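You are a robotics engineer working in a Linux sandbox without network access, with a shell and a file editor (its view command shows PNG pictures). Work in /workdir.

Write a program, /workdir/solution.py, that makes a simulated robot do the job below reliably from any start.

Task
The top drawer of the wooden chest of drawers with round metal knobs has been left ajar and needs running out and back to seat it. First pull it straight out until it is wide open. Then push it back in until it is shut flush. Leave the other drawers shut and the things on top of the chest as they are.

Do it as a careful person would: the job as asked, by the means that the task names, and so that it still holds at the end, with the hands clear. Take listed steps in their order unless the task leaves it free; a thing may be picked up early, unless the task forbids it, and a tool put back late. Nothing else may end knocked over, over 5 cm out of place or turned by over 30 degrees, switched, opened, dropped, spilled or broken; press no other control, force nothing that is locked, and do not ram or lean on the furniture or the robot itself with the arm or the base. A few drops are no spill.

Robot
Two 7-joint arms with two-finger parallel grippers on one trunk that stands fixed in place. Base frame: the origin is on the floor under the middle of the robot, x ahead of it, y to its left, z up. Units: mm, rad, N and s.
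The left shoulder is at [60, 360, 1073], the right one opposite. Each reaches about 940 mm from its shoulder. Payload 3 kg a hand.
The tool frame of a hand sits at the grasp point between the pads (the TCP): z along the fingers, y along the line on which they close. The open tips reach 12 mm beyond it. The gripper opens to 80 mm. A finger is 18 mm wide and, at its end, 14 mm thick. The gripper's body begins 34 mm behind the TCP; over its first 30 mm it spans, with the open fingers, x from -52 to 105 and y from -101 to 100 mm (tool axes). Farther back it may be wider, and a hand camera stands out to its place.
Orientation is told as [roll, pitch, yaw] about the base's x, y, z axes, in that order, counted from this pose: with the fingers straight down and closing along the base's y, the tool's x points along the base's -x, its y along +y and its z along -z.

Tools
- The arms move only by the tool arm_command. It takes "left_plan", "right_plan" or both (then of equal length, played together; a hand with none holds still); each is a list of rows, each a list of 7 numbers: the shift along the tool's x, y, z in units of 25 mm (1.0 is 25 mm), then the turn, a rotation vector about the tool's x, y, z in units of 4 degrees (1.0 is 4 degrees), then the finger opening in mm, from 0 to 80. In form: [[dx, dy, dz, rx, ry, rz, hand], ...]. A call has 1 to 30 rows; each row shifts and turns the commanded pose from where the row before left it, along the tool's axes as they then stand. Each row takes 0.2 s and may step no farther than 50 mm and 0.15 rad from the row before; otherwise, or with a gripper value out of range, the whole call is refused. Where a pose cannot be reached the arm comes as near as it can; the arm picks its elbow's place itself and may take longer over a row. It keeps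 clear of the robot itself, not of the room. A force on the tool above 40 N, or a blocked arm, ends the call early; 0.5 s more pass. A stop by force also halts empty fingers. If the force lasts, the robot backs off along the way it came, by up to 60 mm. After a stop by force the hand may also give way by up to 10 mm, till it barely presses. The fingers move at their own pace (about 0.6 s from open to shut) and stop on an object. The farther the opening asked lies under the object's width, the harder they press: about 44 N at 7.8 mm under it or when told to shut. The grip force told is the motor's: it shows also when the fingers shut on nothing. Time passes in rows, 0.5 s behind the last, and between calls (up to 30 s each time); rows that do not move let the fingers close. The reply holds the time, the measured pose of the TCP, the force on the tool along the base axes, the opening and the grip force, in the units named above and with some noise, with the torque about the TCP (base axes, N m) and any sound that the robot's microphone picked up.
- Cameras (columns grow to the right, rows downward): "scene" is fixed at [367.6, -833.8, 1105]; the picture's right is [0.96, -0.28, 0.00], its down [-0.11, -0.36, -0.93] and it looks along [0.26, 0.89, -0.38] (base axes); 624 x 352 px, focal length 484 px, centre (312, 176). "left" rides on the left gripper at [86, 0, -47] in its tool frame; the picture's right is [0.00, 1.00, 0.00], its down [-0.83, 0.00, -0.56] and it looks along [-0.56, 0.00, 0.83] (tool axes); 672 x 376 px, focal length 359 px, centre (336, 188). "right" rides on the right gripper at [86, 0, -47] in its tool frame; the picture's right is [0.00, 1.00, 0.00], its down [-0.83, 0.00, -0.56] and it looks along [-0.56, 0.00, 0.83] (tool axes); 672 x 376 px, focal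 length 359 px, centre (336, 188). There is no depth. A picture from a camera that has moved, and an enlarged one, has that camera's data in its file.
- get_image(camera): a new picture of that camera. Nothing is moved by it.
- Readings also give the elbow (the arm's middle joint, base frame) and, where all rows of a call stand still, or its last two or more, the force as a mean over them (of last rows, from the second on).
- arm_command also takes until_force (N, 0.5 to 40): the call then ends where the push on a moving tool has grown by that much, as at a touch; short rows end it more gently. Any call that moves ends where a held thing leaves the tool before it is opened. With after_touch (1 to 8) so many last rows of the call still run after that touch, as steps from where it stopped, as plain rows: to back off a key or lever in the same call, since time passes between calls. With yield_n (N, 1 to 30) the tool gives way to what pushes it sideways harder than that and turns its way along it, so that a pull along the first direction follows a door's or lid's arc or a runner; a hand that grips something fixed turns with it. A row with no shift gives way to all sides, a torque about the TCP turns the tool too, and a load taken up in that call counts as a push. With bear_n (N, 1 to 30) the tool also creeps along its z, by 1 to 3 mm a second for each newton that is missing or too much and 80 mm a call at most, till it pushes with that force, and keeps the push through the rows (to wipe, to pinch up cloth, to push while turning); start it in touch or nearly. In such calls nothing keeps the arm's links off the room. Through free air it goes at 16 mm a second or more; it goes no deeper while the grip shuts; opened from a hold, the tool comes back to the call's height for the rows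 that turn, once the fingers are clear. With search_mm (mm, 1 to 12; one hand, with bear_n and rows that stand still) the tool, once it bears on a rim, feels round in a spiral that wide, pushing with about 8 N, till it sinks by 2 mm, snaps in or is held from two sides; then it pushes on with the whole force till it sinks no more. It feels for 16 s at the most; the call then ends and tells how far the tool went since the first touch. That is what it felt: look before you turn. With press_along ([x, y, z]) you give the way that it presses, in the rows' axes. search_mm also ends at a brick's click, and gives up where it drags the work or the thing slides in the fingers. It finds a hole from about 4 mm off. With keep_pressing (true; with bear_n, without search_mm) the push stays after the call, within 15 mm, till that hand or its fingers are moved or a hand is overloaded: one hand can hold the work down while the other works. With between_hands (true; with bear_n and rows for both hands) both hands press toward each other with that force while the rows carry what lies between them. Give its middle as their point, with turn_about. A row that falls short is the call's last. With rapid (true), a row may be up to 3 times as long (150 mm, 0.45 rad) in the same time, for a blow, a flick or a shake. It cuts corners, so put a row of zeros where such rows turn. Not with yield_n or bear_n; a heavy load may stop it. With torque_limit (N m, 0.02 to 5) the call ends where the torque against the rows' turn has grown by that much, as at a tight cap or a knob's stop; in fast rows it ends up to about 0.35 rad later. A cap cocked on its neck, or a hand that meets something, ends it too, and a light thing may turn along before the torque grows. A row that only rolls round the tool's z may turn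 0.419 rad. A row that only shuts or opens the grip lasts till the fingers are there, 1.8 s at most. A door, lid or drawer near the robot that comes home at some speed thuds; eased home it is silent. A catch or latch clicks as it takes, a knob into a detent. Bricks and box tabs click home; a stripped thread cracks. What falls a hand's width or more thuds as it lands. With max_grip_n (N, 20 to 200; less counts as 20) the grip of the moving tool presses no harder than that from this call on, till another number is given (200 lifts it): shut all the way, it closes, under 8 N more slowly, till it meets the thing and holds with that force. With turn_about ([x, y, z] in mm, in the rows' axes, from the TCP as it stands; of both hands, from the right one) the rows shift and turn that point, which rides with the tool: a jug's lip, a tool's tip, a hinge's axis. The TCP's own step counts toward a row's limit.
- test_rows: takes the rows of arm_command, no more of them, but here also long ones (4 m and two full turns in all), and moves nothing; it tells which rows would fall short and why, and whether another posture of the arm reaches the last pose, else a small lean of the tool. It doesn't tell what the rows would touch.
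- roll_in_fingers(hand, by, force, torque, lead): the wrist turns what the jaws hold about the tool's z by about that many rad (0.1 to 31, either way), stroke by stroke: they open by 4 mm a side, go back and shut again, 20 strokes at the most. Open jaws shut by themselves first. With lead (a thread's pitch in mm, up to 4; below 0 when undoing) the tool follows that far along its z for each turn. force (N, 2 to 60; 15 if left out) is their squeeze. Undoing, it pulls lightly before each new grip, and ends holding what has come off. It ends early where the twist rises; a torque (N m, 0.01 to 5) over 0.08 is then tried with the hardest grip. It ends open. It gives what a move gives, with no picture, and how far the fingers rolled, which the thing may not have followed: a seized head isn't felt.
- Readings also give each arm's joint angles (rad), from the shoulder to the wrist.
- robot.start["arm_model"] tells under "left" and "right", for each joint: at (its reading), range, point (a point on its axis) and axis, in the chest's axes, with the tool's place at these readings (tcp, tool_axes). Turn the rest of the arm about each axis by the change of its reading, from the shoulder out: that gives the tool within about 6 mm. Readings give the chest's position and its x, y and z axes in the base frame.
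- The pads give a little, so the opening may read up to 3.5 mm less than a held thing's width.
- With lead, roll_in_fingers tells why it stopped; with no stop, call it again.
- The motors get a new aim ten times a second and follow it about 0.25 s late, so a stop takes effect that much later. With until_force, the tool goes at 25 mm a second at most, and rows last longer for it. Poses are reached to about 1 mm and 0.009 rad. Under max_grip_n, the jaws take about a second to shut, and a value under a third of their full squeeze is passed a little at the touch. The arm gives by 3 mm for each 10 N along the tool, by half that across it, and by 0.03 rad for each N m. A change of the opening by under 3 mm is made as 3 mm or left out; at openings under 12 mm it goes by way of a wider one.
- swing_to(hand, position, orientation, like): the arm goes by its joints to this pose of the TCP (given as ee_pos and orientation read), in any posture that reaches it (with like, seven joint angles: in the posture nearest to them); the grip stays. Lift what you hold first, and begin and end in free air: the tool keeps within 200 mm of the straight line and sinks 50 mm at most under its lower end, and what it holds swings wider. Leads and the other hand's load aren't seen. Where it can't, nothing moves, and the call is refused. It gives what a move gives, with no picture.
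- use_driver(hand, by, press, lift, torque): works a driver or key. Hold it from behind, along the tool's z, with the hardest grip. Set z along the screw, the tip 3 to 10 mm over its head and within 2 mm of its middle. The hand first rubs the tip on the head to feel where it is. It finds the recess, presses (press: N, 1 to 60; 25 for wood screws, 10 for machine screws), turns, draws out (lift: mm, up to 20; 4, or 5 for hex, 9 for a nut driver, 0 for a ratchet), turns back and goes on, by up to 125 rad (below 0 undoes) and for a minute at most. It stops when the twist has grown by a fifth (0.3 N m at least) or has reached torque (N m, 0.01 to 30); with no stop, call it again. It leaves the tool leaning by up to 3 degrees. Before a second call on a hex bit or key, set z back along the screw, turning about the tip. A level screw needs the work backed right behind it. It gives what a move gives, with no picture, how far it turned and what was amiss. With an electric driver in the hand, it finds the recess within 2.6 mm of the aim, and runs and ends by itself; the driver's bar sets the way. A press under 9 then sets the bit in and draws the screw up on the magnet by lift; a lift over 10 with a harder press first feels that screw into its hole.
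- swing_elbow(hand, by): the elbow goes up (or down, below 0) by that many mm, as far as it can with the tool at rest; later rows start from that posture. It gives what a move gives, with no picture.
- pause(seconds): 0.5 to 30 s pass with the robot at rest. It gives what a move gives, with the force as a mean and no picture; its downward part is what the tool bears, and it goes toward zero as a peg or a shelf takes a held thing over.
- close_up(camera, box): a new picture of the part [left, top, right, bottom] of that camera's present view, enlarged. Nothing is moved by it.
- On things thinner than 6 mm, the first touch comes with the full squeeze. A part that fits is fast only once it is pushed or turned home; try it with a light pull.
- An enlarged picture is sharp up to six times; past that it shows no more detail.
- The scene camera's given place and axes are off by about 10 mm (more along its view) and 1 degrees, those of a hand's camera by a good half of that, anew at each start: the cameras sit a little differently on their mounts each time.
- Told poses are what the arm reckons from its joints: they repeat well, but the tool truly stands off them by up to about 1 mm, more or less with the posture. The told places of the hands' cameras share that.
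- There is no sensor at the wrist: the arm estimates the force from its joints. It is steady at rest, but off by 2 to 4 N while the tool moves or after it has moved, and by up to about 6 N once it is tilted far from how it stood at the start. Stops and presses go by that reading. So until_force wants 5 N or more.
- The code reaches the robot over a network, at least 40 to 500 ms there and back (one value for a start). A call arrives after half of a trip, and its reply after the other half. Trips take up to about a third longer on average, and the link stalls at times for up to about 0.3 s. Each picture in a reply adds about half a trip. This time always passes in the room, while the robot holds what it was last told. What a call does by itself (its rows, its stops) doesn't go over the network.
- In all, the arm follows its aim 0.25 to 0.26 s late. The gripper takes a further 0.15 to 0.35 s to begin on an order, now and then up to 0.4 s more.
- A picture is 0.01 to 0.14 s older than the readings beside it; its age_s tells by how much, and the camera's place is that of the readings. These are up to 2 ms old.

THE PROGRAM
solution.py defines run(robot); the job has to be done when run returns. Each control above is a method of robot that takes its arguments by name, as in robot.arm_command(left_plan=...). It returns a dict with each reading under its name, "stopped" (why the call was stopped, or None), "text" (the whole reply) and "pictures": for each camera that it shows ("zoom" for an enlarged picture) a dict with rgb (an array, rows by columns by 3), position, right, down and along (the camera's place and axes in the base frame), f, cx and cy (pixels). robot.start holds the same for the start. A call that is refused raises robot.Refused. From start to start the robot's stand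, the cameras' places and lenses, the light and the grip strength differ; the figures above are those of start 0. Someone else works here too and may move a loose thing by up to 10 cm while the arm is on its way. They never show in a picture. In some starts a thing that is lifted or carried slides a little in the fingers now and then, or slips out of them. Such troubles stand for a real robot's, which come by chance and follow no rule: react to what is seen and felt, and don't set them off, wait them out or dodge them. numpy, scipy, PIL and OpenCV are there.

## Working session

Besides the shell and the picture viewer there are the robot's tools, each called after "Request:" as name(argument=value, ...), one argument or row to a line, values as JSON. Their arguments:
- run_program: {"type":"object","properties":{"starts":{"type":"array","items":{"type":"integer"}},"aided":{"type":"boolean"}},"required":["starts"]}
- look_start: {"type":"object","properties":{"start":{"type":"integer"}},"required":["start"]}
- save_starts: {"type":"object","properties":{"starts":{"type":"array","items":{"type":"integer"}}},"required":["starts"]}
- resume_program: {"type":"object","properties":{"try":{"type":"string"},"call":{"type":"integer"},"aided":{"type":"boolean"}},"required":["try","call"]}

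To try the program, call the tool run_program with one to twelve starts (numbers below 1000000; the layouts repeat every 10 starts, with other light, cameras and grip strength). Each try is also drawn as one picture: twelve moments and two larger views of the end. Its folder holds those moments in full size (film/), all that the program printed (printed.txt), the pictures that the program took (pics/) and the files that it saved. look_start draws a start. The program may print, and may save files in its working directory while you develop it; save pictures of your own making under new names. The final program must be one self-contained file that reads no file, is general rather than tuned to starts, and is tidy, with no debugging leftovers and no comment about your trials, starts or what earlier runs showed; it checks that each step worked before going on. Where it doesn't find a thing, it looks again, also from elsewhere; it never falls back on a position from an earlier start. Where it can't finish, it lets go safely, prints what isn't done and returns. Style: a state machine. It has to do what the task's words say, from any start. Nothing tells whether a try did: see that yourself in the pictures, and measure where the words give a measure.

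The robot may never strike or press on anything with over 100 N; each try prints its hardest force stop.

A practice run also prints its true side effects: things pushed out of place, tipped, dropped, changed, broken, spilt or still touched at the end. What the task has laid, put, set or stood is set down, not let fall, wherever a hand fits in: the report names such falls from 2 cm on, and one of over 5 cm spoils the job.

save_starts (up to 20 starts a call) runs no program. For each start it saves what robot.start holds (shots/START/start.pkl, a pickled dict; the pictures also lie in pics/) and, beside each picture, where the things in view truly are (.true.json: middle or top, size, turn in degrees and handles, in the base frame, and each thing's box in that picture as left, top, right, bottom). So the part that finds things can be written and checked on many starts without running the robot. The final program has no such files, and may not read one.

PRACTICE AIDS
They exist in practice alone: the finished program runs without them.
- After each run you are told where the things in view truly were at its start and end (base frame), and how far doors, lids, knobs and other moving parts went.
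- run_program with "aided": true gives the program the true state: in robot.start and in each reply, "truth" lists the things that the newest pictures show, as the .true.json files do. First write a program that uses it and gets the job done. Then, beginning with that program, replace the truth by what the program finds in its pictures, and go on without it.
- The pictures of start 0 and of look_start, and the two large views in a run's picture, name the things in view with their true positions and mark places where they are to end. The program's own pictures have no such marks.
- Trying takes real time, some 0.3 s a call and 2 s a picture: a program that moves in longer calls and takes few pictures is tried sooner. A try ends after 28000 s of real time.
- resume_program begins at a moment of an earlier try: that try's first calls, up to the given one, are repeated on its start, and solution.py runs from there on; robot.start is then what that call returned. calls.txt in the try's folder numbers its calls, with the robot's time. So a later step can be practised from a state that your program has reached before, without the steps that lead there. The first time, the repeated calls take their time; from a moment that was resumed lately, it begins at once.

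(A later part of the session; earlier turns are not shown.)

View /tmp/m0.png

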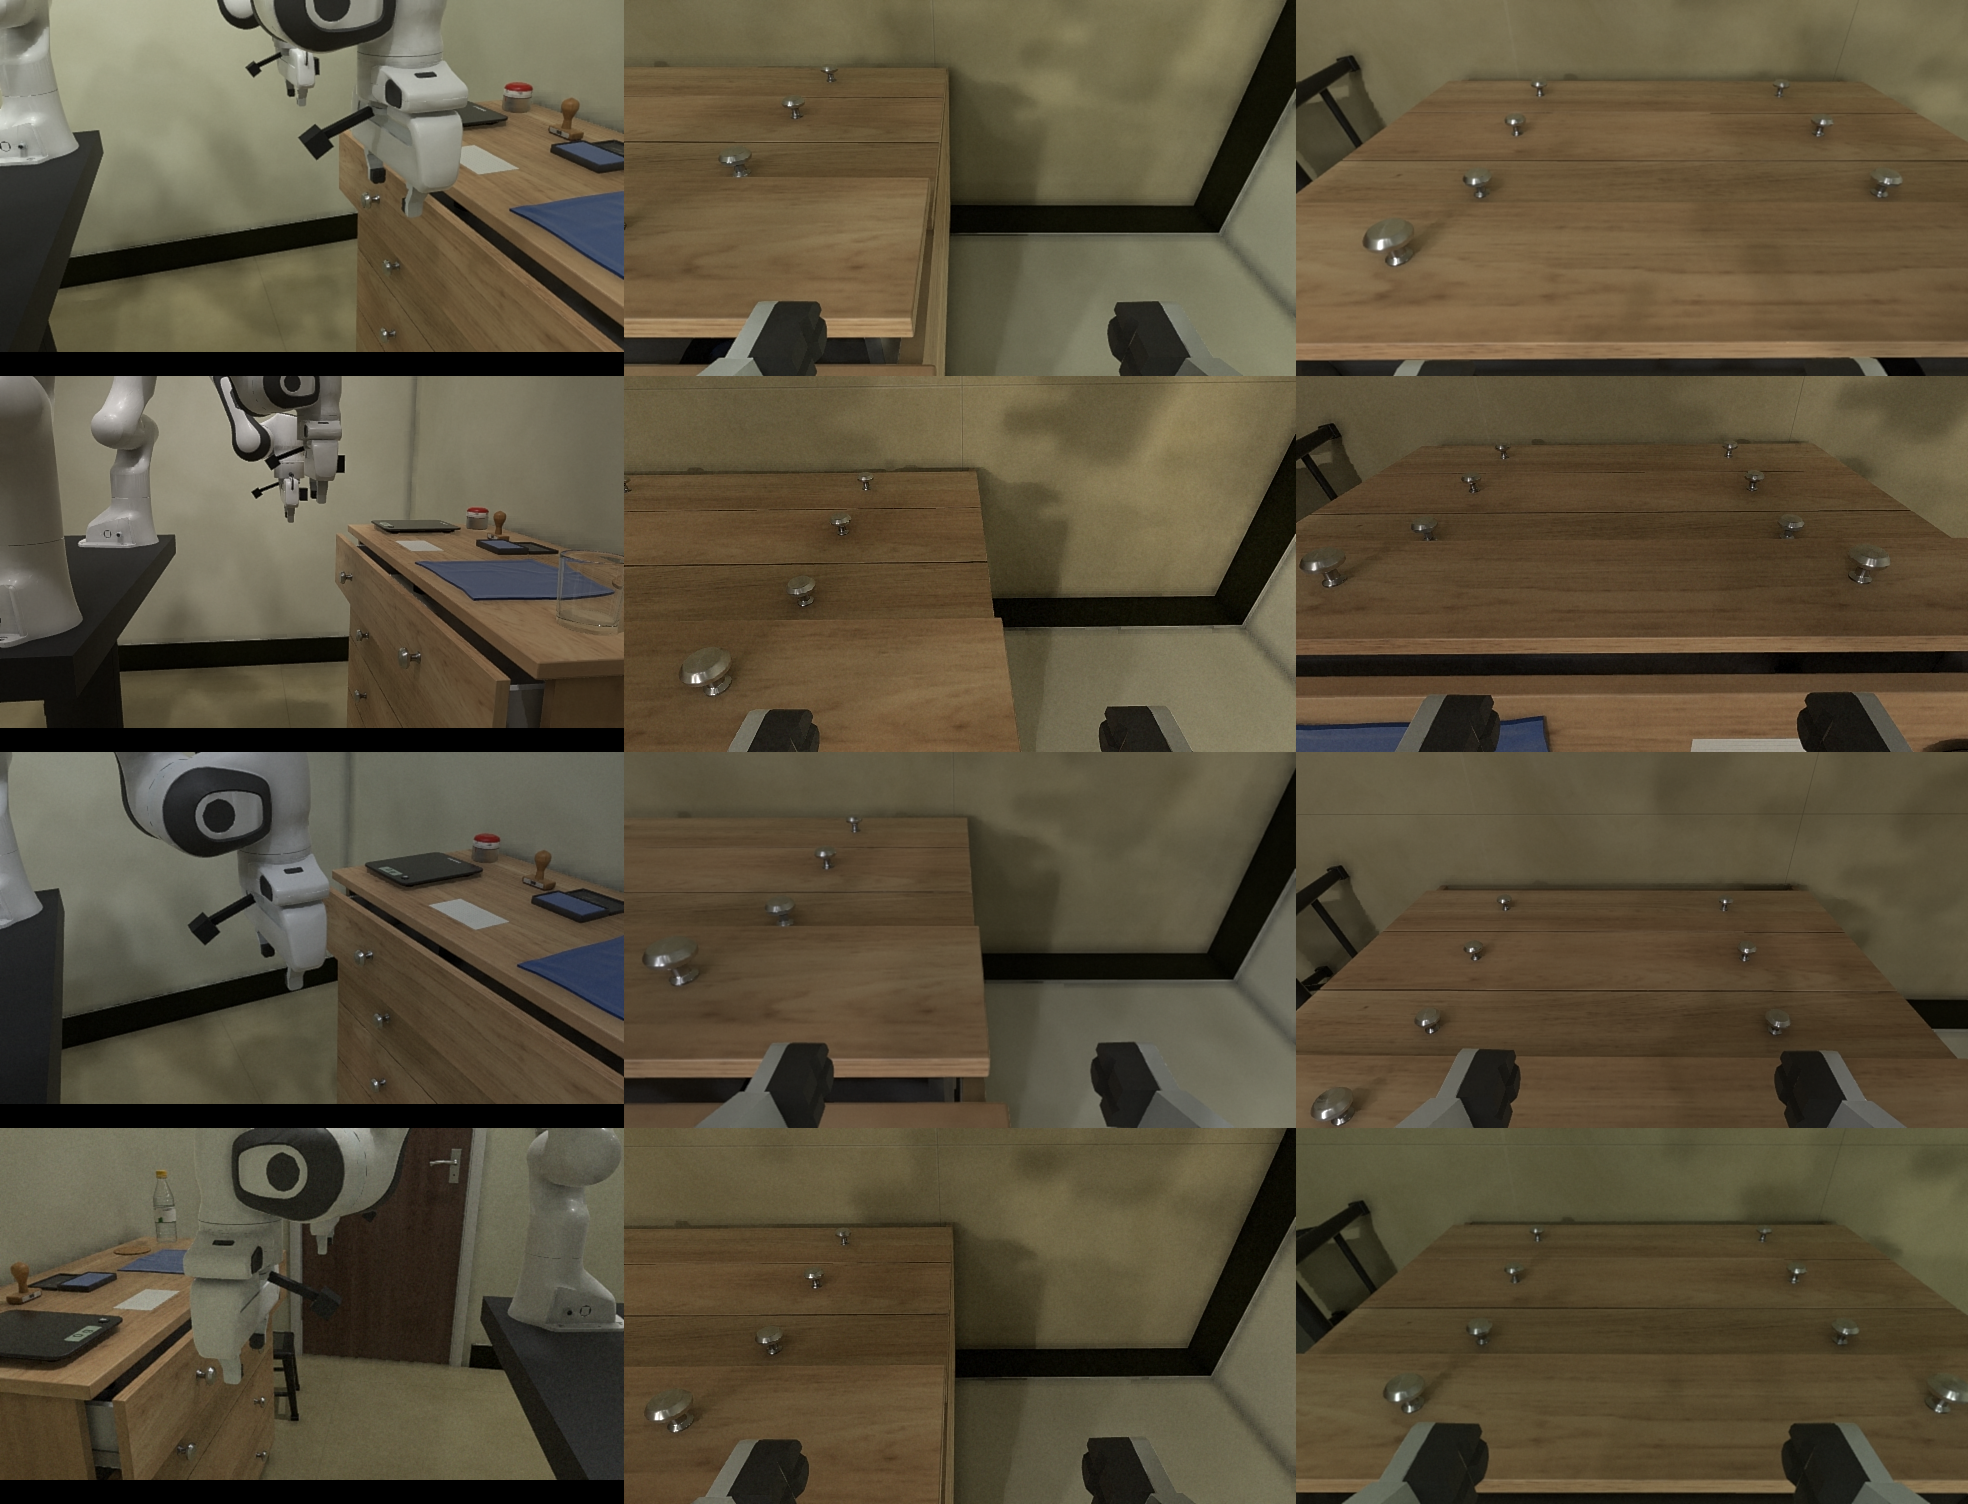

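View /tmp/m1.png

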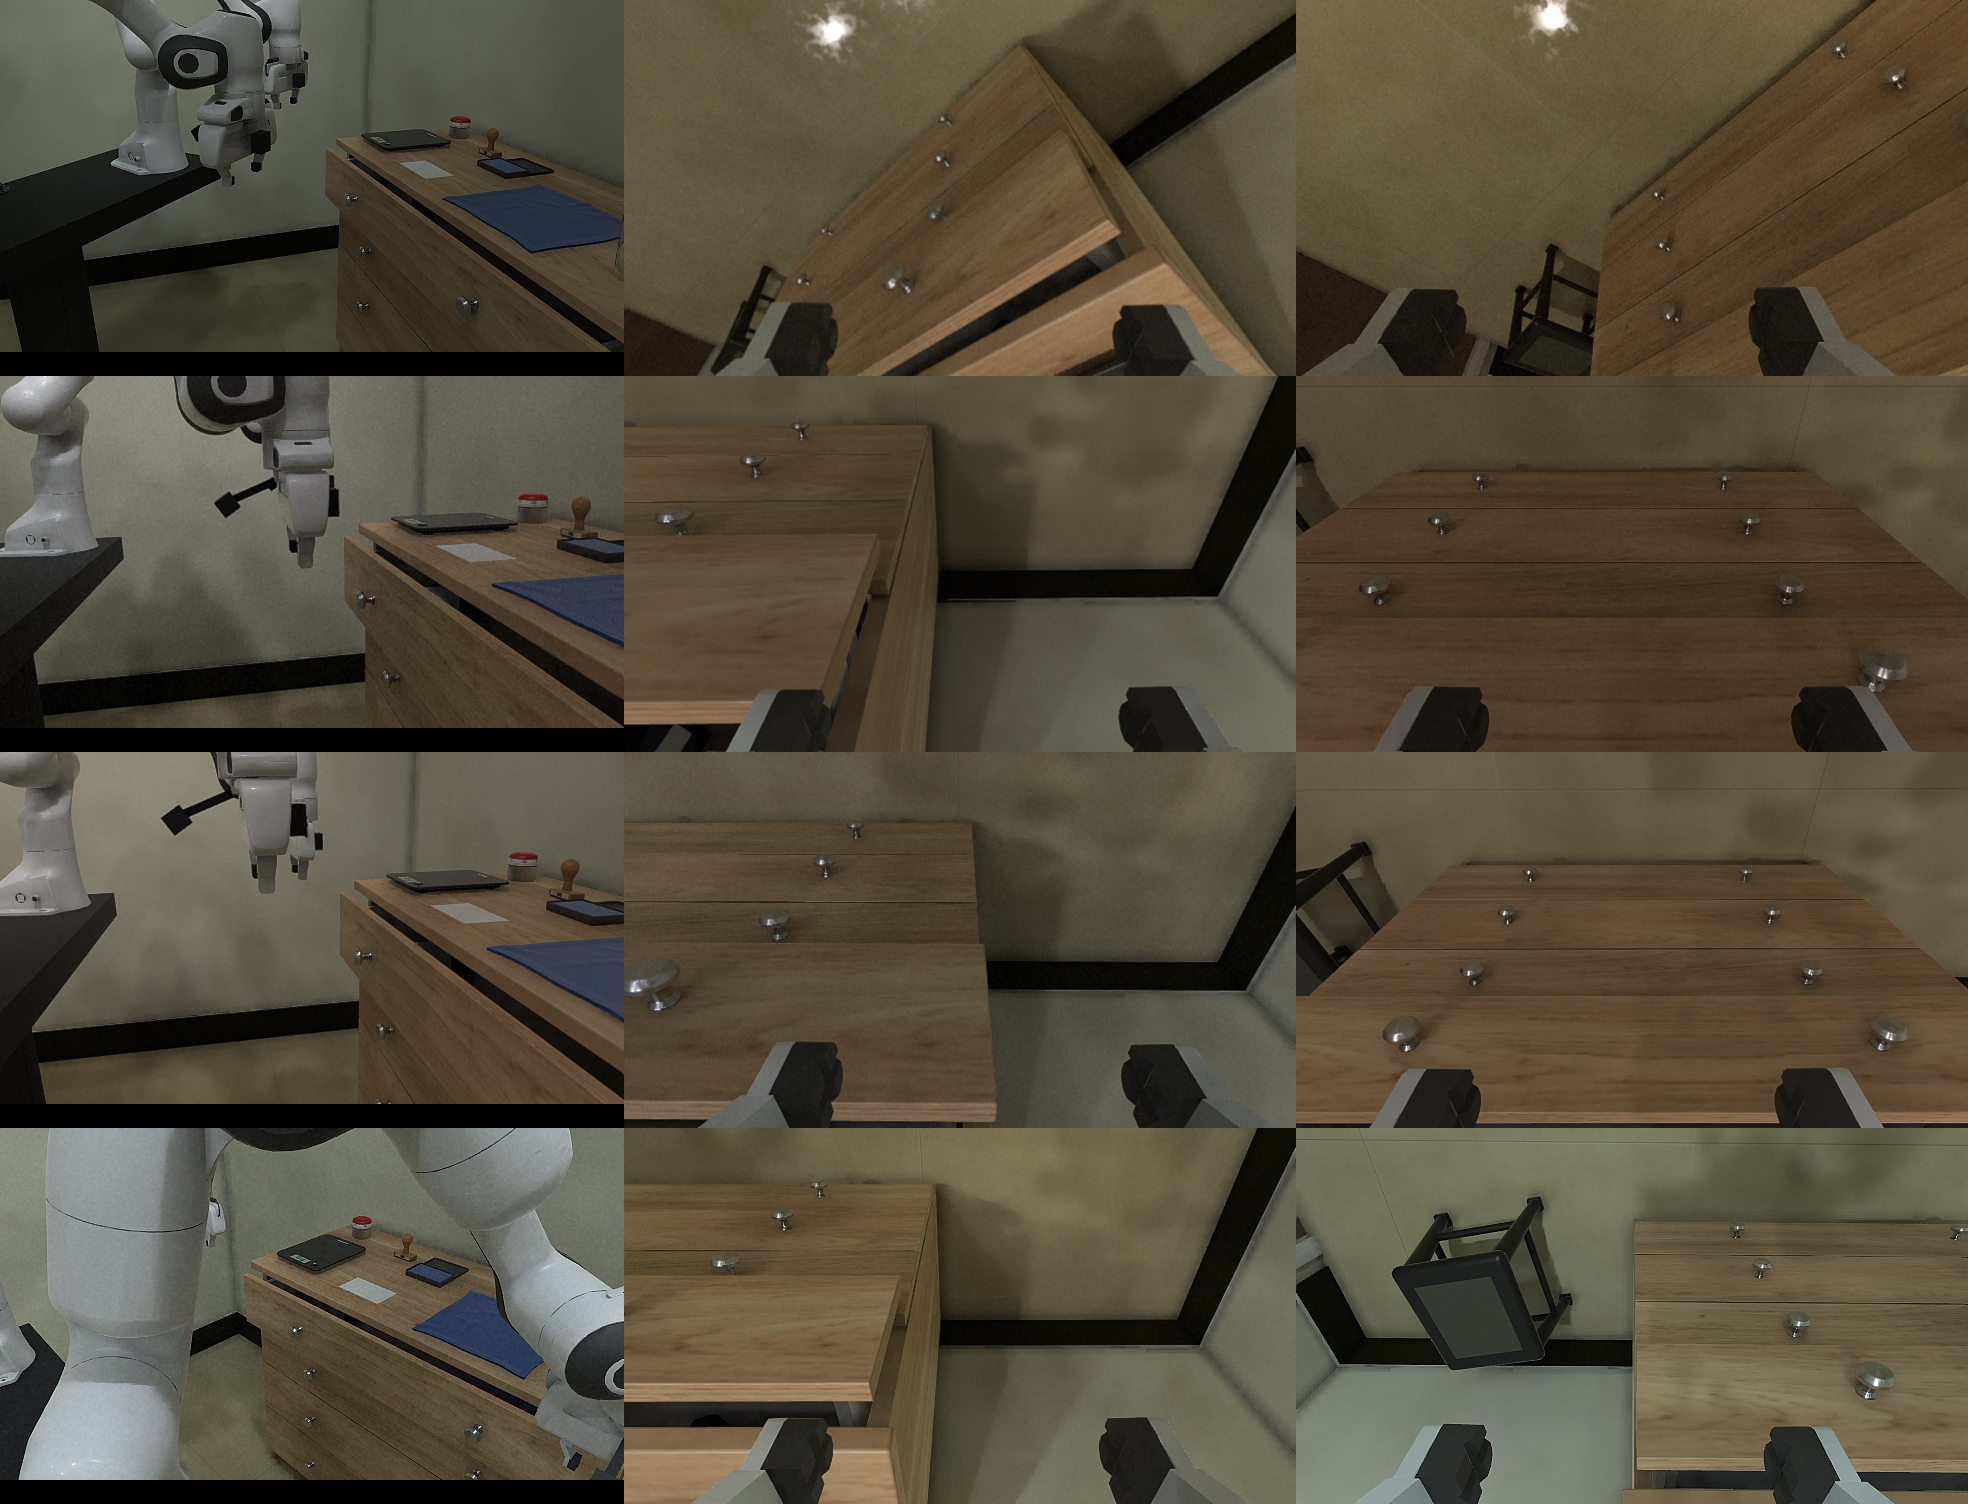

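View /tmp/m2.png

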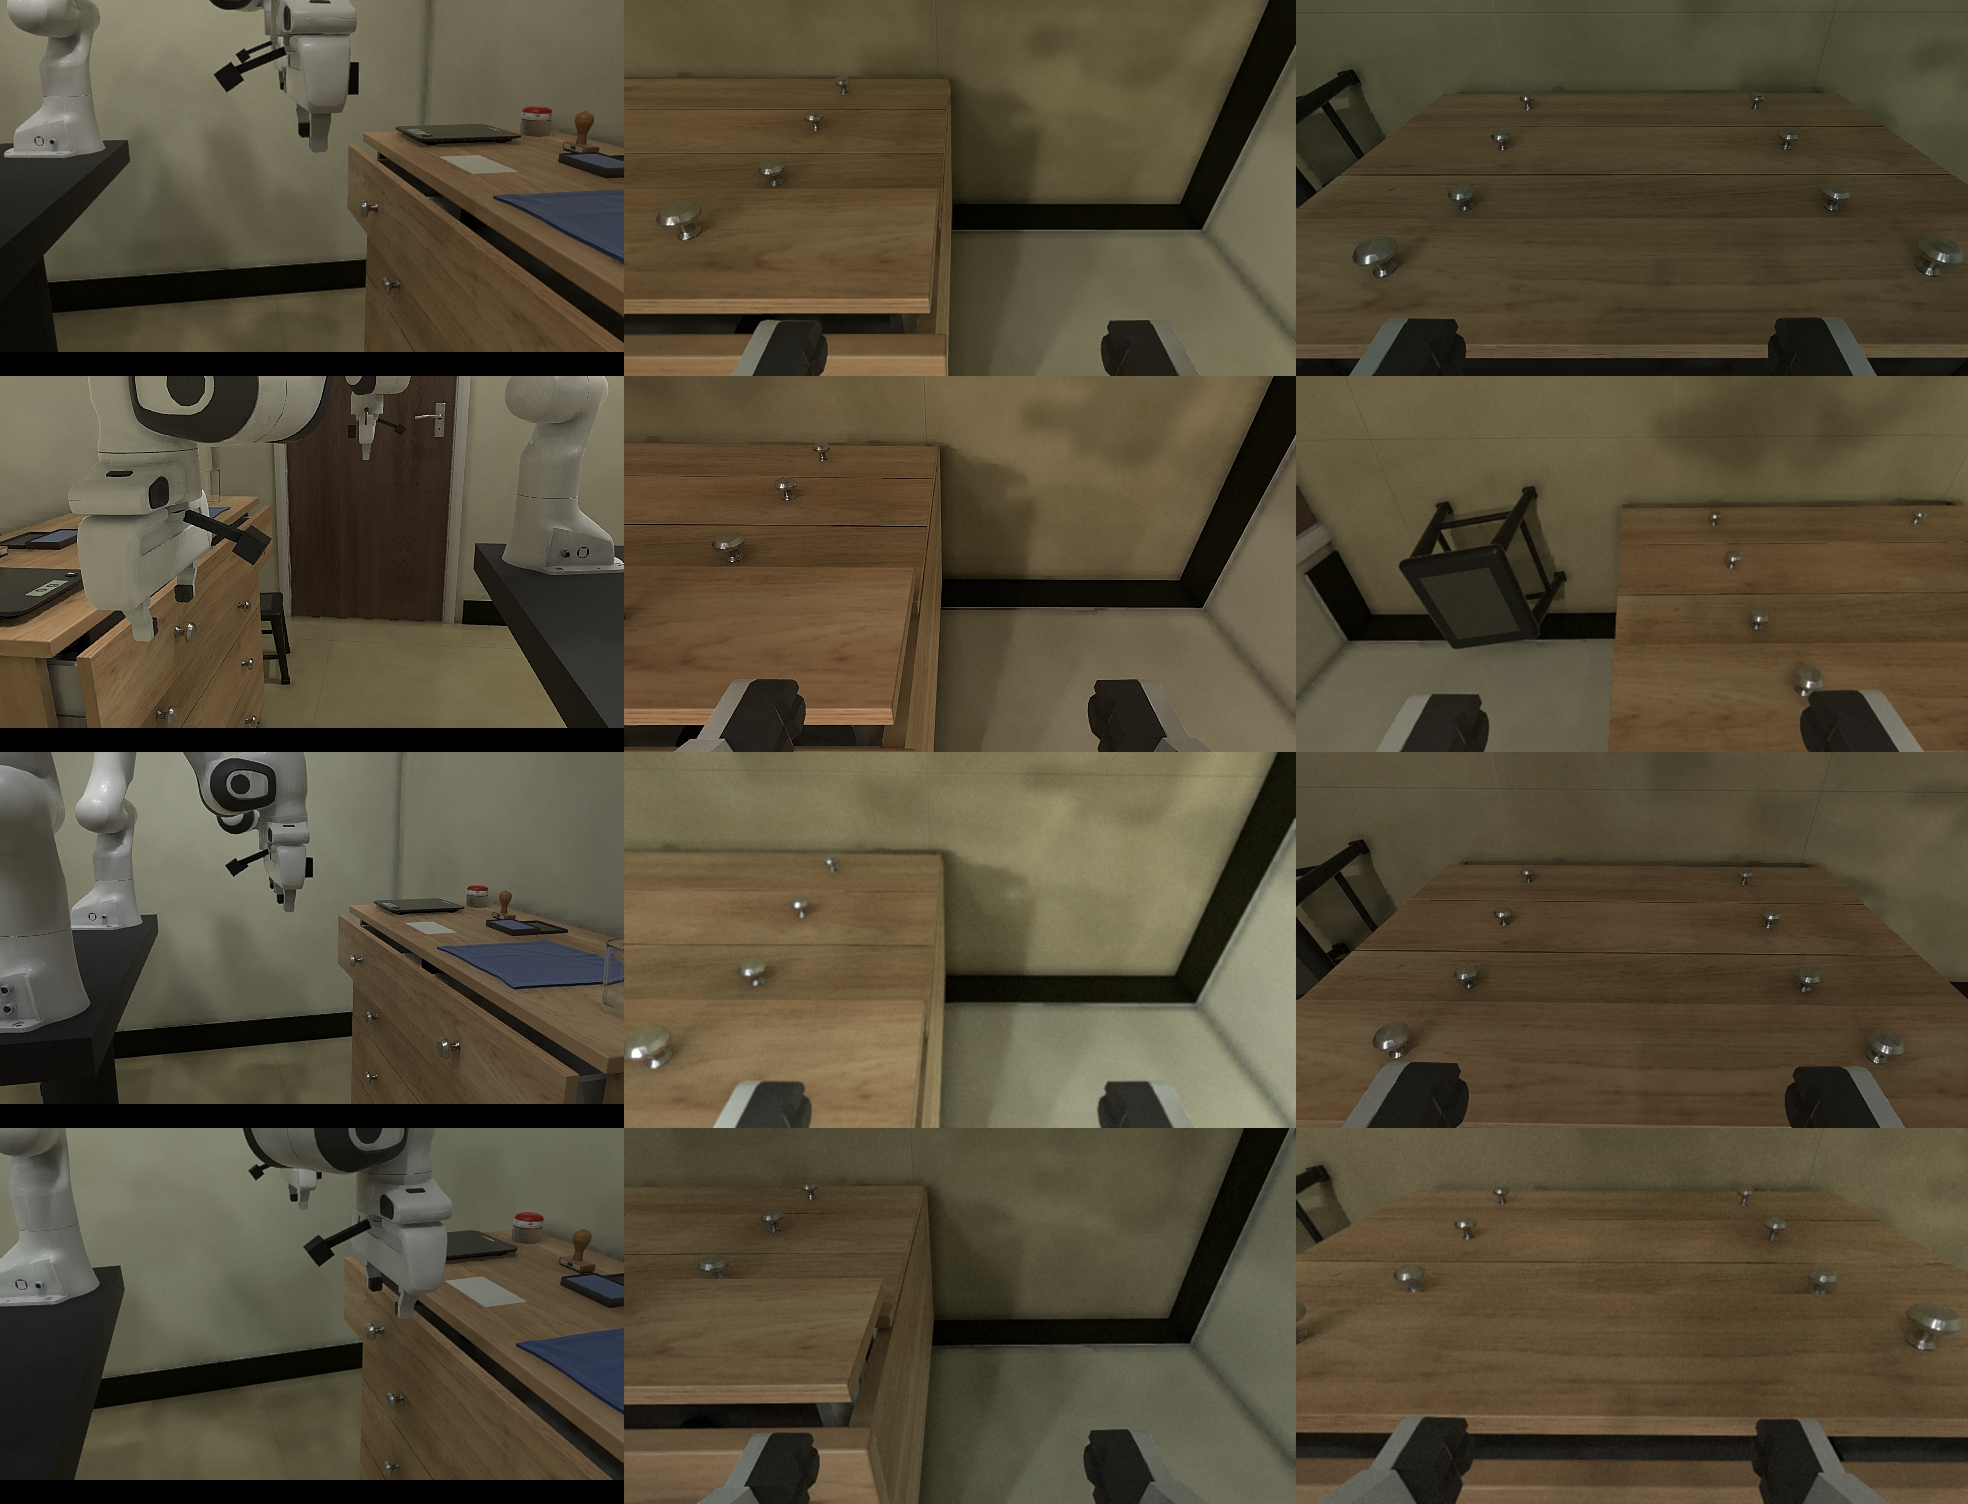

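```bash
cd /workdir; python3 -c "
import pickle, json, numpy as np
np.set_printoptions(precision=2,suppress=True,linewidth=200)
from scipy.spatial.transform import Rotation as R
for i in range(20):
    s=pickle.load(open(f'shots/{i}/start.pkl','rb'))
    d=None
    for c in ['scene','left','right']:
        t=json.load(open(f'shots/{i}/pics/000_{c}.true.json'))
        for th in t['things']:
            if 'drawer' in th['name']: d=th
    print(i,d['handles'],d['axis'],d['now'],d['shut_open'],'L',s['left_ee_pos'],s['left_orientation'],'R',s['right_ee_pos'],s['right_orientation'], s['chest position'])
    for c in ['left','right']:
        p=s['pictures'][c]; print('     ',c,p['position']-s[c+'_ee_pos'],p['along'],p['f'],p['rgb'].shape, end='')
    p=s['pictures']['scene']; print('  scene',p['position'],p['f'])
"
```

```text
0 [[696.0, -47.0, 698.0], [696.0, -553.0, 698.0]] [-1.0, 0.0, 0.0] 50.0 [0.0, 343.0] L [628.1, 215.2, 852.5] [0.0, 0.0, -0.002] R [596.4, -364.7, 873.3] [0.0, 0.0, -0.002] [0.0, -0.0, 1073.1]
      left [-85.3  -0.4  47.2] [ 0.56  0.   -0.83] 359.1 (376, 672, 3)      right [-86.1  -0.8  47.3] [ 0.56  0.   -0.83] 359.1 (376, 672, 3)  scene [ 367.6 -833.8 1105. ] 483.6
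1 [[646.0, 53.0, 698.0], [646.0, -453.0, 698.0]] [-1.0, 0.0, 0.0] 50.0 [0.0, 343.0] L [522.7, 246.2, 834.7] [0.0, 0.0, 0.0] R [546.2, -161.7, 931.2] [0.0, -0.002, 0.0] [-0.1, 0.0, 1073.1]
      left [-86.    1.2  46.8] [ 0.56 -0.   -0.83] 359.1 (376, 672, 3)      right [-84.5   0.2  47.1] [ 0.57 -0.   -0.82] 359.1 (376, 672, 3)  scene [  395.5 -1141.   1009.7] 483.6
2 [[696.0, -97.0, 698.0], [696.0, -603.0, 698.0]] [-1.0, 0.0, 0.0] 50.0 [0.0, 343.0] L [628.0, 118.8, 855.7] [0.0, 0.0, 0.0] R [455.5, -298.0, 841.5] [0.0, 0.0, 0.0] [0.1, -0.1, 1072.9]
      left [-85.2   0.5  46.9] [ 0.56  0.   -0.83] 359.1 (376, 672, 3)      right [-85.1  -0.9  47. ] [ 0.56  0.   -0.83] 359.1 (376, 672, 3)  scene [ 255.9 -825.1 1141. ] 483.6
3 [[696.0, -47.0, 698.0], [696.0, -553.0, 698.0]] [-1.0, 0.0, 0.0] 50.0 [0.0, 343.0] L [550.0, 197.6, 859.9] [0.0, 0.0, 0.0] R [532.4, -340.9, 886.5] [0.0, 0.0, 0.0] [-0.2, -0.1, 1073.0]
      left [-84.8   0.5  47. ] [ 0.56  0.   -0.83] 359.1 (376, 672, 3)      right [-85.1  -1.1  46.9] [ 0.56  0.   -0.83] 359.1 (376, 672, 3)  scene [ 376.3  698.8 1085. ] 483.6
4 [[596.0, 459.0, 698.0], [954.0, 101.0, 698.0]] [-0.71, -0.71, 0.0] 50.0 [0.0, 343.0] L [369.8, 536.4, 925.3] [0.0, 0.001, 0.0] R [537.0, 70.6, 882.6] [0.0, 0.0, 0.0] [0.0, -0.1, 1073.1]
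      left [-86.2   0.8  47. ] [ 0.56 -0.   -0.83] 359.1 (376, 672, 3)      right [-84.8   0.3  47.2] [ 0.56 -0.   -0.83] 359.1 (376, 672, 3)  scene [1029.2 -655.2 1186.3] 483.6
5 [[696.0, -97.0, 698.0], [696.0, -603.0, 698.0]] [-1.0, 0.0, 0.0] 50.0 [0.0, 343.0] L [659.9, 206.1, 827.7] [0.0, 0.0, 0.0] R [559.0, -286.5, 838.8] [0.0, 0.0, 0.0] [-0.0, 0.1, 1072.9]
      left [-86.    1.4  47. ] [ 0.56 -0.   -0.83] 359.1 (376, 672, 3)      right [-84.3   0.4  46.7] [ 0.56 -0.   -0.83] 359.1 (376, 672, 3)  scene [ 476.2 -922.1  958.9] 483.6
6 [[696.0, -47.0, 698.0], [696.0, -553.0, 698.0]] [-1.0, 0.0, 0.0] 50.0 [0.0, 343.0] L [621.1, 173.5, 832.6] [0.001, 0.002, 0.0] R [494.8, -313.8, 910.0] [0.0, 0.0, 0.0] [0.2, -0.0, 1073.2]
      left [-86.8   0.2  46.9] [ 0.56  0.   -0.83] 359.1 (376, 672, 3)      right [-85.7   1.   46.9] [ 0.56  0.   -0.83] 359.1 (376, 672, 3)  scene [ 445.4 -875.4 1017.8] 483.6
7 [[646.0, 53.0, 698.0], [646.0, -453.0, 698.0]] [-1.0, 0.0, 0.0] 50.0 [0.0, 343.0] L [584.9, 347.7, 890.7] [0.0, 0.002, -0.002] R [486.8, -692.5, 901.8] [0.0, 0.0, 0.0] [0.0, 0.1, 1072.9]
      left [-86.1  -0.9  46.8] [ 0.56 -0.   -0.83] 359.1 (376, 672, 3)      right [-87.    0.2  46.9] [ 0.56  0.   -0.83] 359.1 (376, 672, 3)  scene [ -52.1 -723.1 1372.5] 483.6
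8 [[696.0, -97.0, 698.0], [696.0, -603.0, 698.0]] [-1.0, 0.0, 0.0] 50.0 [0.0, 343.0] L [580.4, 161.0, 908.3] [0.0, 0.0, 0.0] R [551.2, -377.5, 889.3] [0.0, 0.0, 0.0] [-0.1, -0.1, 1073.1]
      left [-85.2  -1.3  46.7] [ 0.56 -0.   -0.83] 359.1 (376, 672, 3)      right [-86.9  -0.6  46.8] [ 0.56 -0.   -0.83] 359.1 (376, 672, 3)  scene [ 471.2 -929.9  984.7] 483.6
9 [[696.0, -47.0, 698.0], [696.0, -553.0, 698.0]] [-1.0, 0.0, 0.0] 50.0 [0.0, 343.0] L [600.9, 223.3, 858.9] [0.0, -0.002, 0.0] R [428.4, -756.3, 930.5] [0.0, 0.0, 0.0] [-0.2, -0.2, 1073.1]
      left [-86.    1.1  46.9] [ 0.56  0.   -0.83] 359.1 (376, 672, 3)      right [-84.3   0.1  46.9] [ 0.56  0.   -0.83] 359.1 (376, 672, 3)  scene [ 388.4  646.3 1038.8] 483.6
10 [[696.0, -47.0, 698.0], [696.0, -553.0, 698.0]] [-1.0, 0.0, 0.0] 50.0 [0.0, 343.0] L [532.7, 219.0, 861.5] [0.0, 0.0, 0.0] R [480.9, -307.0, 902.5] [0.0, 0.001, 0.0] [0.1, 0.0, 1072.9]
      left [-85.9  -1.4  46.9] [ 0.56  0.   -0.83] 359.1 (376, 672, 3)      right [-87.1   0.4  47.3] [ 0.56  0.   -0.83] 359.1 (376, 672, 3)  scene [  347.2 -1204.4  1052.6] 483.6
11 [[646.0, 53.0, 698.0], [646.0, -453.0, 698.0]] [-1.0, 0.0, 0.0] 50.0 [0.0, 343.0] L [583.1, 359.5, 897.2] [0.0, 0.0, 0.0] R [573.6, -183.6, 872.4] [0.0, 0.0, 0.0] [-0.0, -0.0, 1073.0]
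      left [-87.1   0.1  46.8] [ 0.56 -0.   -0.83] 359.1 (376, 672, 3)      right [-85.8   1.6  46.9] [ 0.56 -0.   -0.83] 359.1 (376, 672, 3)  scene [ 337.2 -723.7 1098.9] 483.6
12 [[696.0, -97.0, 698.0], [696.0, -603.0, 698.0]] [-1.0, 0.0, 0.0] 50.0 [0.0, 343.0] L [545.4, 132.2, 877.7] [0.0, 0.0, -0.002] R [545.3, -382.0, 849.8] [0.0, 0.0, 0.0] [-0.0, 0.1, 1073.0]
      left [-86.6   1.   47.1] [ 0.56 -0.   -0.83] 359.1 (376, 672, 3)      right [-84.7   0.8  46.8] [ 0.56 -0.   -0.83] 359.1 (376, 672, 3)  scene [  407.1 -1272.7  1061.7] 483.6
13 [[746.0, -47.0, 534.0], [746.0, -553.0, 534.0]] [-1.0, 0.0, 0.0] 0.0 [0.0, 343.0] L [538.1, 244.3, 905.8] [0.0, 0.0, 0.002] R [627.4, -280.6, 852.3] [0.0, 0.0, -0.002] [-0.0, 0.0, 1073.1]
      left [-86.7  -0.7  46.8] [ 0.56  0.   -0.83] 359.1 (376, 672, 3)      right [-86.6   1.1  46.8] [ 0.56 -0.   -0.83] 359.1 (376, 672, 3)  scene [   89.6 -1042.6  1283.7] 483.6
14 [[596.0, 459.0, 698.0], [954.0, 101.0, 698.0]] [-0.71, -0.71, 0.0] 50.0 [0.0, 343.0] L [382.8, 568.4, 927.1] [0.0, -0.002, 0.0] R [515.0, 84.6, 937.6] [0.0, 0.0, 0.0] [-0.1, 0.1, 1073.1]
      left [-85.1   0.3  47. ] [ 0.56  0.   -0.83] 359.1 (376, 672, 3)      right [-85.   -0.9  46.9] [ 0.56  0.   -0.83] 359.1 (376, 672, 3)  scene [-204.3  695.4 1107.2] 483.6
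15 [[696.0, -97.0, 698.0], [696.0, -603.0, 698.0]] [-1.0, 0.0, 0.0] 50.0 [0.0, 343.0] L [627.8, 149.9, 867.3] [0.0, 0.0, 0.0] R [516.4, -268.3, 835.5] [0.0, 0.0, 0.0] [0.2, 0.2, 1073.0]
      left [-86.4   0.8  46.9] [ 0.56  0.   -0.83] 359.1 (376, 672, 3)      right [-84.3   0.6  47.2] [ 0.56  0.   -0.83] 359.1 (376, 672, 3)  scene [  256.6 -1204.3  1166.2] 483.6
16 [[696.0, -47.0, 698.0], [696.0, -553.0, 698.0]] [-1.0, 0.0, 0.0] 50.0 [0.0, 343.0] L [612.5, 229.0, 867.7] [0.0, 0.0, 0.0] R [603.8, -244.1, 923.5] [0.0, 0.0, 0.0] [-0.1, 0.0, 1073.0]
      left [-84.9   0.   47. ] [ 0.56 -0.   -0.83] 359.1 (376, 672, 3)      right [-85.6  -1.4  46.8] [ 0.56  0.   -0.83] 359.1 (376, 672, 3)  scene [  318.6 -1179.7  1120.1] 483.6
17 [[646.0, 53.0, 698.0], [646.0, -453.0, 698.0]] [-1.0, 0.0, 0.0] 50.0 [0.0, 343.0] L [533.4, 222.8, 898.0] [0.0, 0.0, 0.0] R [487.4, -692.4, 874.8] [0.0, -0.002, 0.002] [-0.1, 0.0, 1073.1]
      left [-86.3  -0.1  47.1] [ 0.56 -0.   -0.83] 359.1 (376, 672, 3)      right [-86.5   0.6  46.9] [ 0.57  0.   -0.83] 359.1 (376, 672, 3)  scene [426.4 647.3 977.5] 483.6
18 [[696.0, -97.0, 698.0], [696.0, -603.0, 698.0]] [-1.0, 0.0, 0.0] 50.0 [0.0, 343.0] L [568.3, 141.0, 873.0] [0.0, 0.0, 0.0] R [321.5, -688.7, 934.9] [-0.002, 0.0, 0.0] [-0.2, 0.1, 1073.3]
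      left [-85.4   0.9  47.3] [ 0.56 -0.   -0.83] 359.1 (376, 672, 3)      right [-84.6   0.2  46.9] [ 0.56 -0.   -0.83] 359.1 (376, 672, 3)  scene [  385.1 -1157.8  1042.3] 483.6
19 [[696.0, -47.0, 698.0], [696.0, -553.0, 698.0]] [-1.0, 0.0, 0.0] 50.0 [0.0, 343.0] L [508.6, 146.3, 934.9] [0.0, -0.002, -0.002] R [594.5, -296.9, 873.0] [0.002, -0.004, -0.007] [0.1, -0.1, 1073.1]
      left [-86.2  -0.7  46.9] [ 0.56 -0.   -0.83] 359.1 (376, 672, 3)      right [-85.4   1.2  44.4] [ 0.56 -0.   -0.83] 359.1 (376, 672, 3)  scene [ 392.1  704.1 1055.6] 483.6
```

View /tmp/m3.png

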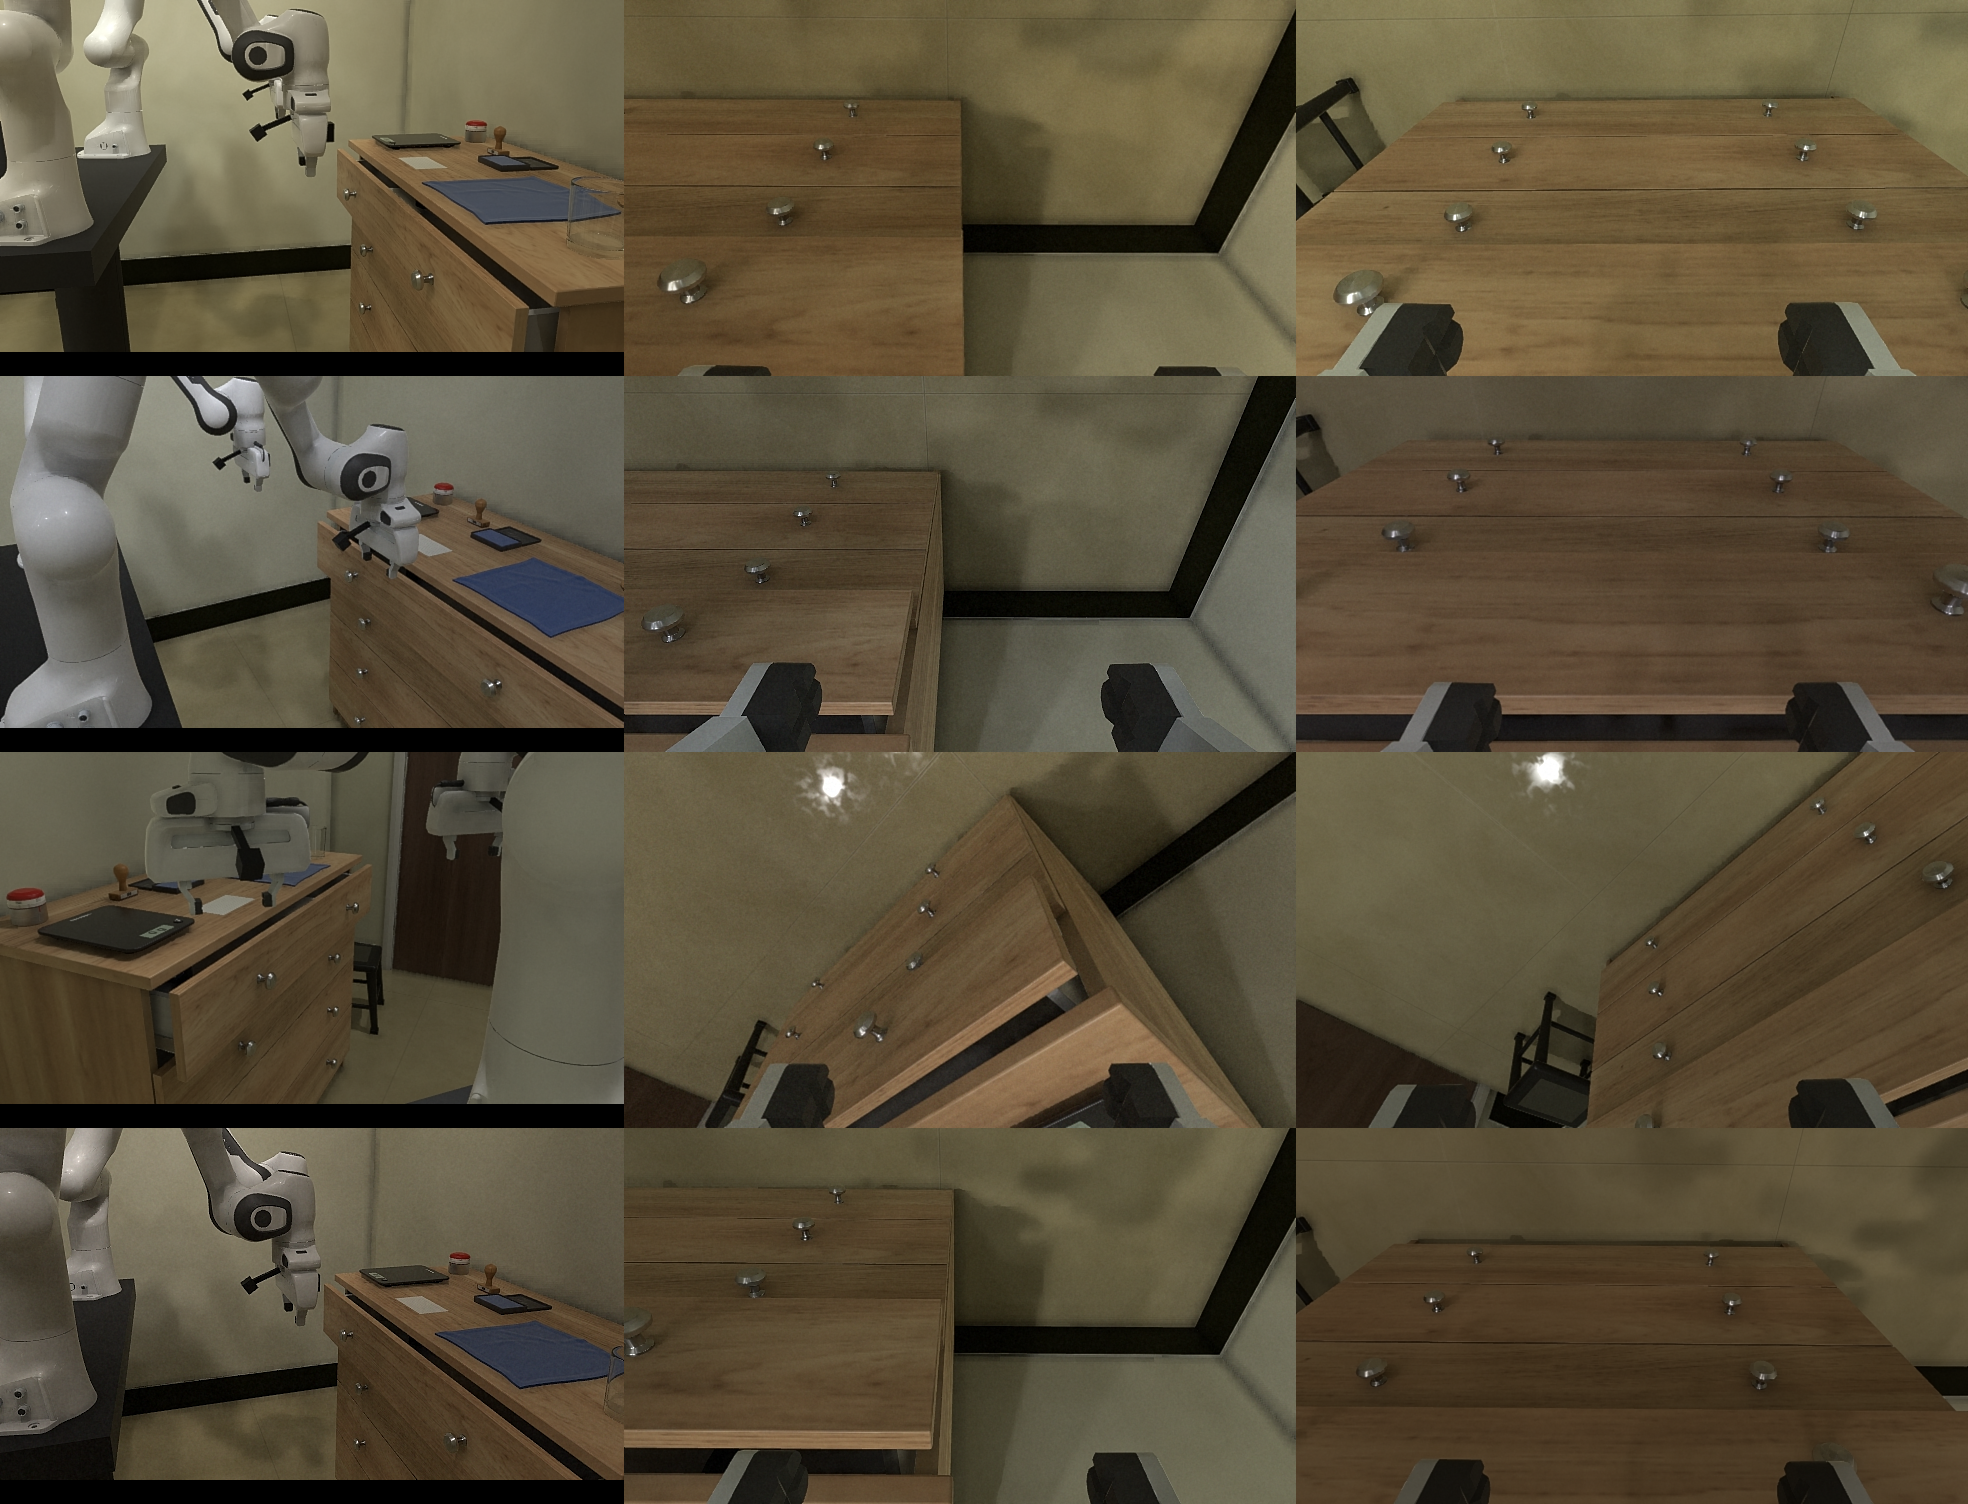

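```bash
cd /workdir; python3 -c "
import pickle, json, numpy as np
for i in [13,4,14,1,2,7]:
    seen={}
    for c in ['scene','left','right']:
        t=json.load(open(f'shots/{i}/pics/000_{c}.true.json'))
        for th in t['things']:
            seen[th['name']]={k:v for k,v in th.items() if k in ('centre','size','handles','now','foot_top_z','yaw')}
    print(i)
    for k,v in seen.items(): print('   ',k,v)
"
```

```text
13
    top chest drawer {'centre': [867.0, -300.0, 679.0], 'handles': [[696.0, -47.0, 698.0], [696.0, -553.0, 698.0]], 'now': 50.0}
    index card {'centre': [858.0, -150.0, 800.0], 'size': [127.0, 76.0, 0.0], 'yaw': -90.0, 'foot_top_z': [800.0, 800.0]}
    microfibre cloth {'centre': [915.0, -467.0, 803.0]}
    tape measure {'centre': [927.0, -50.0, 686.0], 'size': [72.0, 32.0, 67.0], 'yaw': 20.0, 'foot_top_z': [652.0, 720.0]}
    ink pad {'centre': [1068.0, -220.0, 808.0], 'size': [110.0, 144.0, 16.0], 'yaw': -90.0, 'foot_top_z': [800.0, 816.0]}
    kitchen scale {'centre': [928.0, 80.0, 809.0], 'size': [170.0, 220.0, 18.0], 'yaw': -90.0, 'foot_top_z': [800.0, 818.0]}
    second chest drawer {'centre': [916.0, -300.0, 514.0], 'handles': [[746.0, -47.0, 534.0], [746.0, -553.0, 534.0]], 'now': 0.0}
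4
    top chest drawer {'centre': [896.0, 401.0, 679.0], 'handles': [[596.0, 459.0, 698.0], [954.0, 101.0, 698.0]], 'now': 50.0}
    kitchen scale {'centre': [670.0, 713.0, 809.0], 'size': [170.0, 220.0, 18.0], 'yaw': -45.0, 'foot_top_z': [800.0, 818.0]}
    index card {'centre': [783.0, 501.0, 800.0], 'size': [127.0, 76.0, 0.0], 'yaw': -45.0, 'foot_top_z': [800.0, 800.0]}
14
    top chest drawer {'centre': [896.0, 401.0, 679.0], 'handles': [[596.0, 459.0, 698.0], [954.0, 101.0, 698.0]], 'now': 50.0}
    kitchen scale tare button {'centre': [649.0, 613.0, 819.0], 'handles': [[649.0, 613.0, 821.0]], 'now': -0.0}
    kitchen scale {'centre': [670.0, 713.0, 809.0], 'size': [170.0, 220.0, 18.0], 'yaw': -45.0, 'foot_top_z': [800.0, 818.0]}
    index card {'centre': [784.0, 500.0, 800.0], 'size': [127.0, 76.0, 0.0], 'yaw': -45.0, 'foot_top_z': [800.0, 800.0]}
1
    top chest drawer {'centre': [817.0, -200.0, 679.0], 'handles': [[646.0, 53.0, 698.0], [646.0, -453.0, 698.0]], 'now': 50.0}
    index card {'centre': [808.0, -50.0, 800.0], 'size': [127.0, 76.0, 0.0], 'yaw': -90.0, 'foot_top_z': [800.0, 800.0]}
    kitchen scale {'centre': [878.0, 180.0, 809.0], 'size': [170.0, 220.0, 18.0], 'yaw': -90.0, 'foot_top_z': [800.0, 818.0]}
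    microfibre cloth {'centre': [865.0, -367.0, 803.0]}
    tape measure {'centre': [877.0, 50.0, 686.0], 'size': [72.0, 32.0, 67.0], 'yaw': 20.0, 'foot_top_z': [652.0, 720.0]}
2
    top chest drawer {'centre': [867.0, -350.0, 679.0], 'handles': [[696.0, -97.0, 698.0], [696.0, -603.0, 698.0]], 'now': 50.0}
    kitchen scale {'centre': [928.0, 30.0, 809.0], 'size': [170.0, 220.0, 18.0], 'yaw': -90.0, 'foot_top_z': [800.0, 818.0]}
    index card {'centre': [858.0, -200.0, 800.0], 'size': [127.0, 76.0, 0.0], 'yaw': -90.0, 'foot_top_z': [800.0, 800.0]}
    tape measure {'centre': [927.0, -100.0, 686.0], 'size': [72.0, 32.0, 67.0], 'yaw': 20.0, 'foot_top_z': [652.0, 720.0]}
7
    top chest drawer {'centre': [817.0, -200.0, 679.0], 'handles': [[646.0, 53.0, 698.0], [646.0, -453.0, 698.0]], 'now': 50.0}
    kitchen scale {'centre': [878.0, 180.0, 809.0], 'size': [170.0, 220.0, 18.0], 'yaw': -90.0, 'foot_top_z': [800.0, 818.0]}
```

Request:
look_start(
  start=4,
)

```text
time_s: 0.0
left_ee_pos: [369.8, 536.4, 925.3]
left_orientation: [0.0, 0.001, 0.0]
left_force: [0.0, 0.0, 0.0]
left_ft_torque: [0.0, 0.0, 0.0]
left_grip_width: 80.0
left_gripper_force: 0.0
left_joint angles: [-0.588, -0.318, 0.08, 2.845, 0.044, 0.613, -0.548]
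left_elbow: [46.9, 343.0, 1399.0]
right_ee_pos: [537.0, 70.6, 882.6]
right_orientation: [0.0, 0.0, 0.0]
right_force: [0.0, 0.0, 0.0]
right_ft_torque: [0.0, 0.0, 0.0]
right_grip_width: 80.0
right_gripper_force: 0.0
right_joint angles: [0.691, 0.517, 0.047, 1.854, -0.035, 0.773, 0.756]
right_elbow: [233.0, -211.9, 1307.0]
chest position: [0.0, -0.1, 1073.1]
chest axes: [[1.0, 0.0, 0.0], [0.0, 1.0, 0.0], [0.0, 0.0, 1.0]]
pictures: runs/002_start4/pics/000_scene.png, runs/002_start4/pics/000_right.png, runs/002_start4/pics/000_left.png
```

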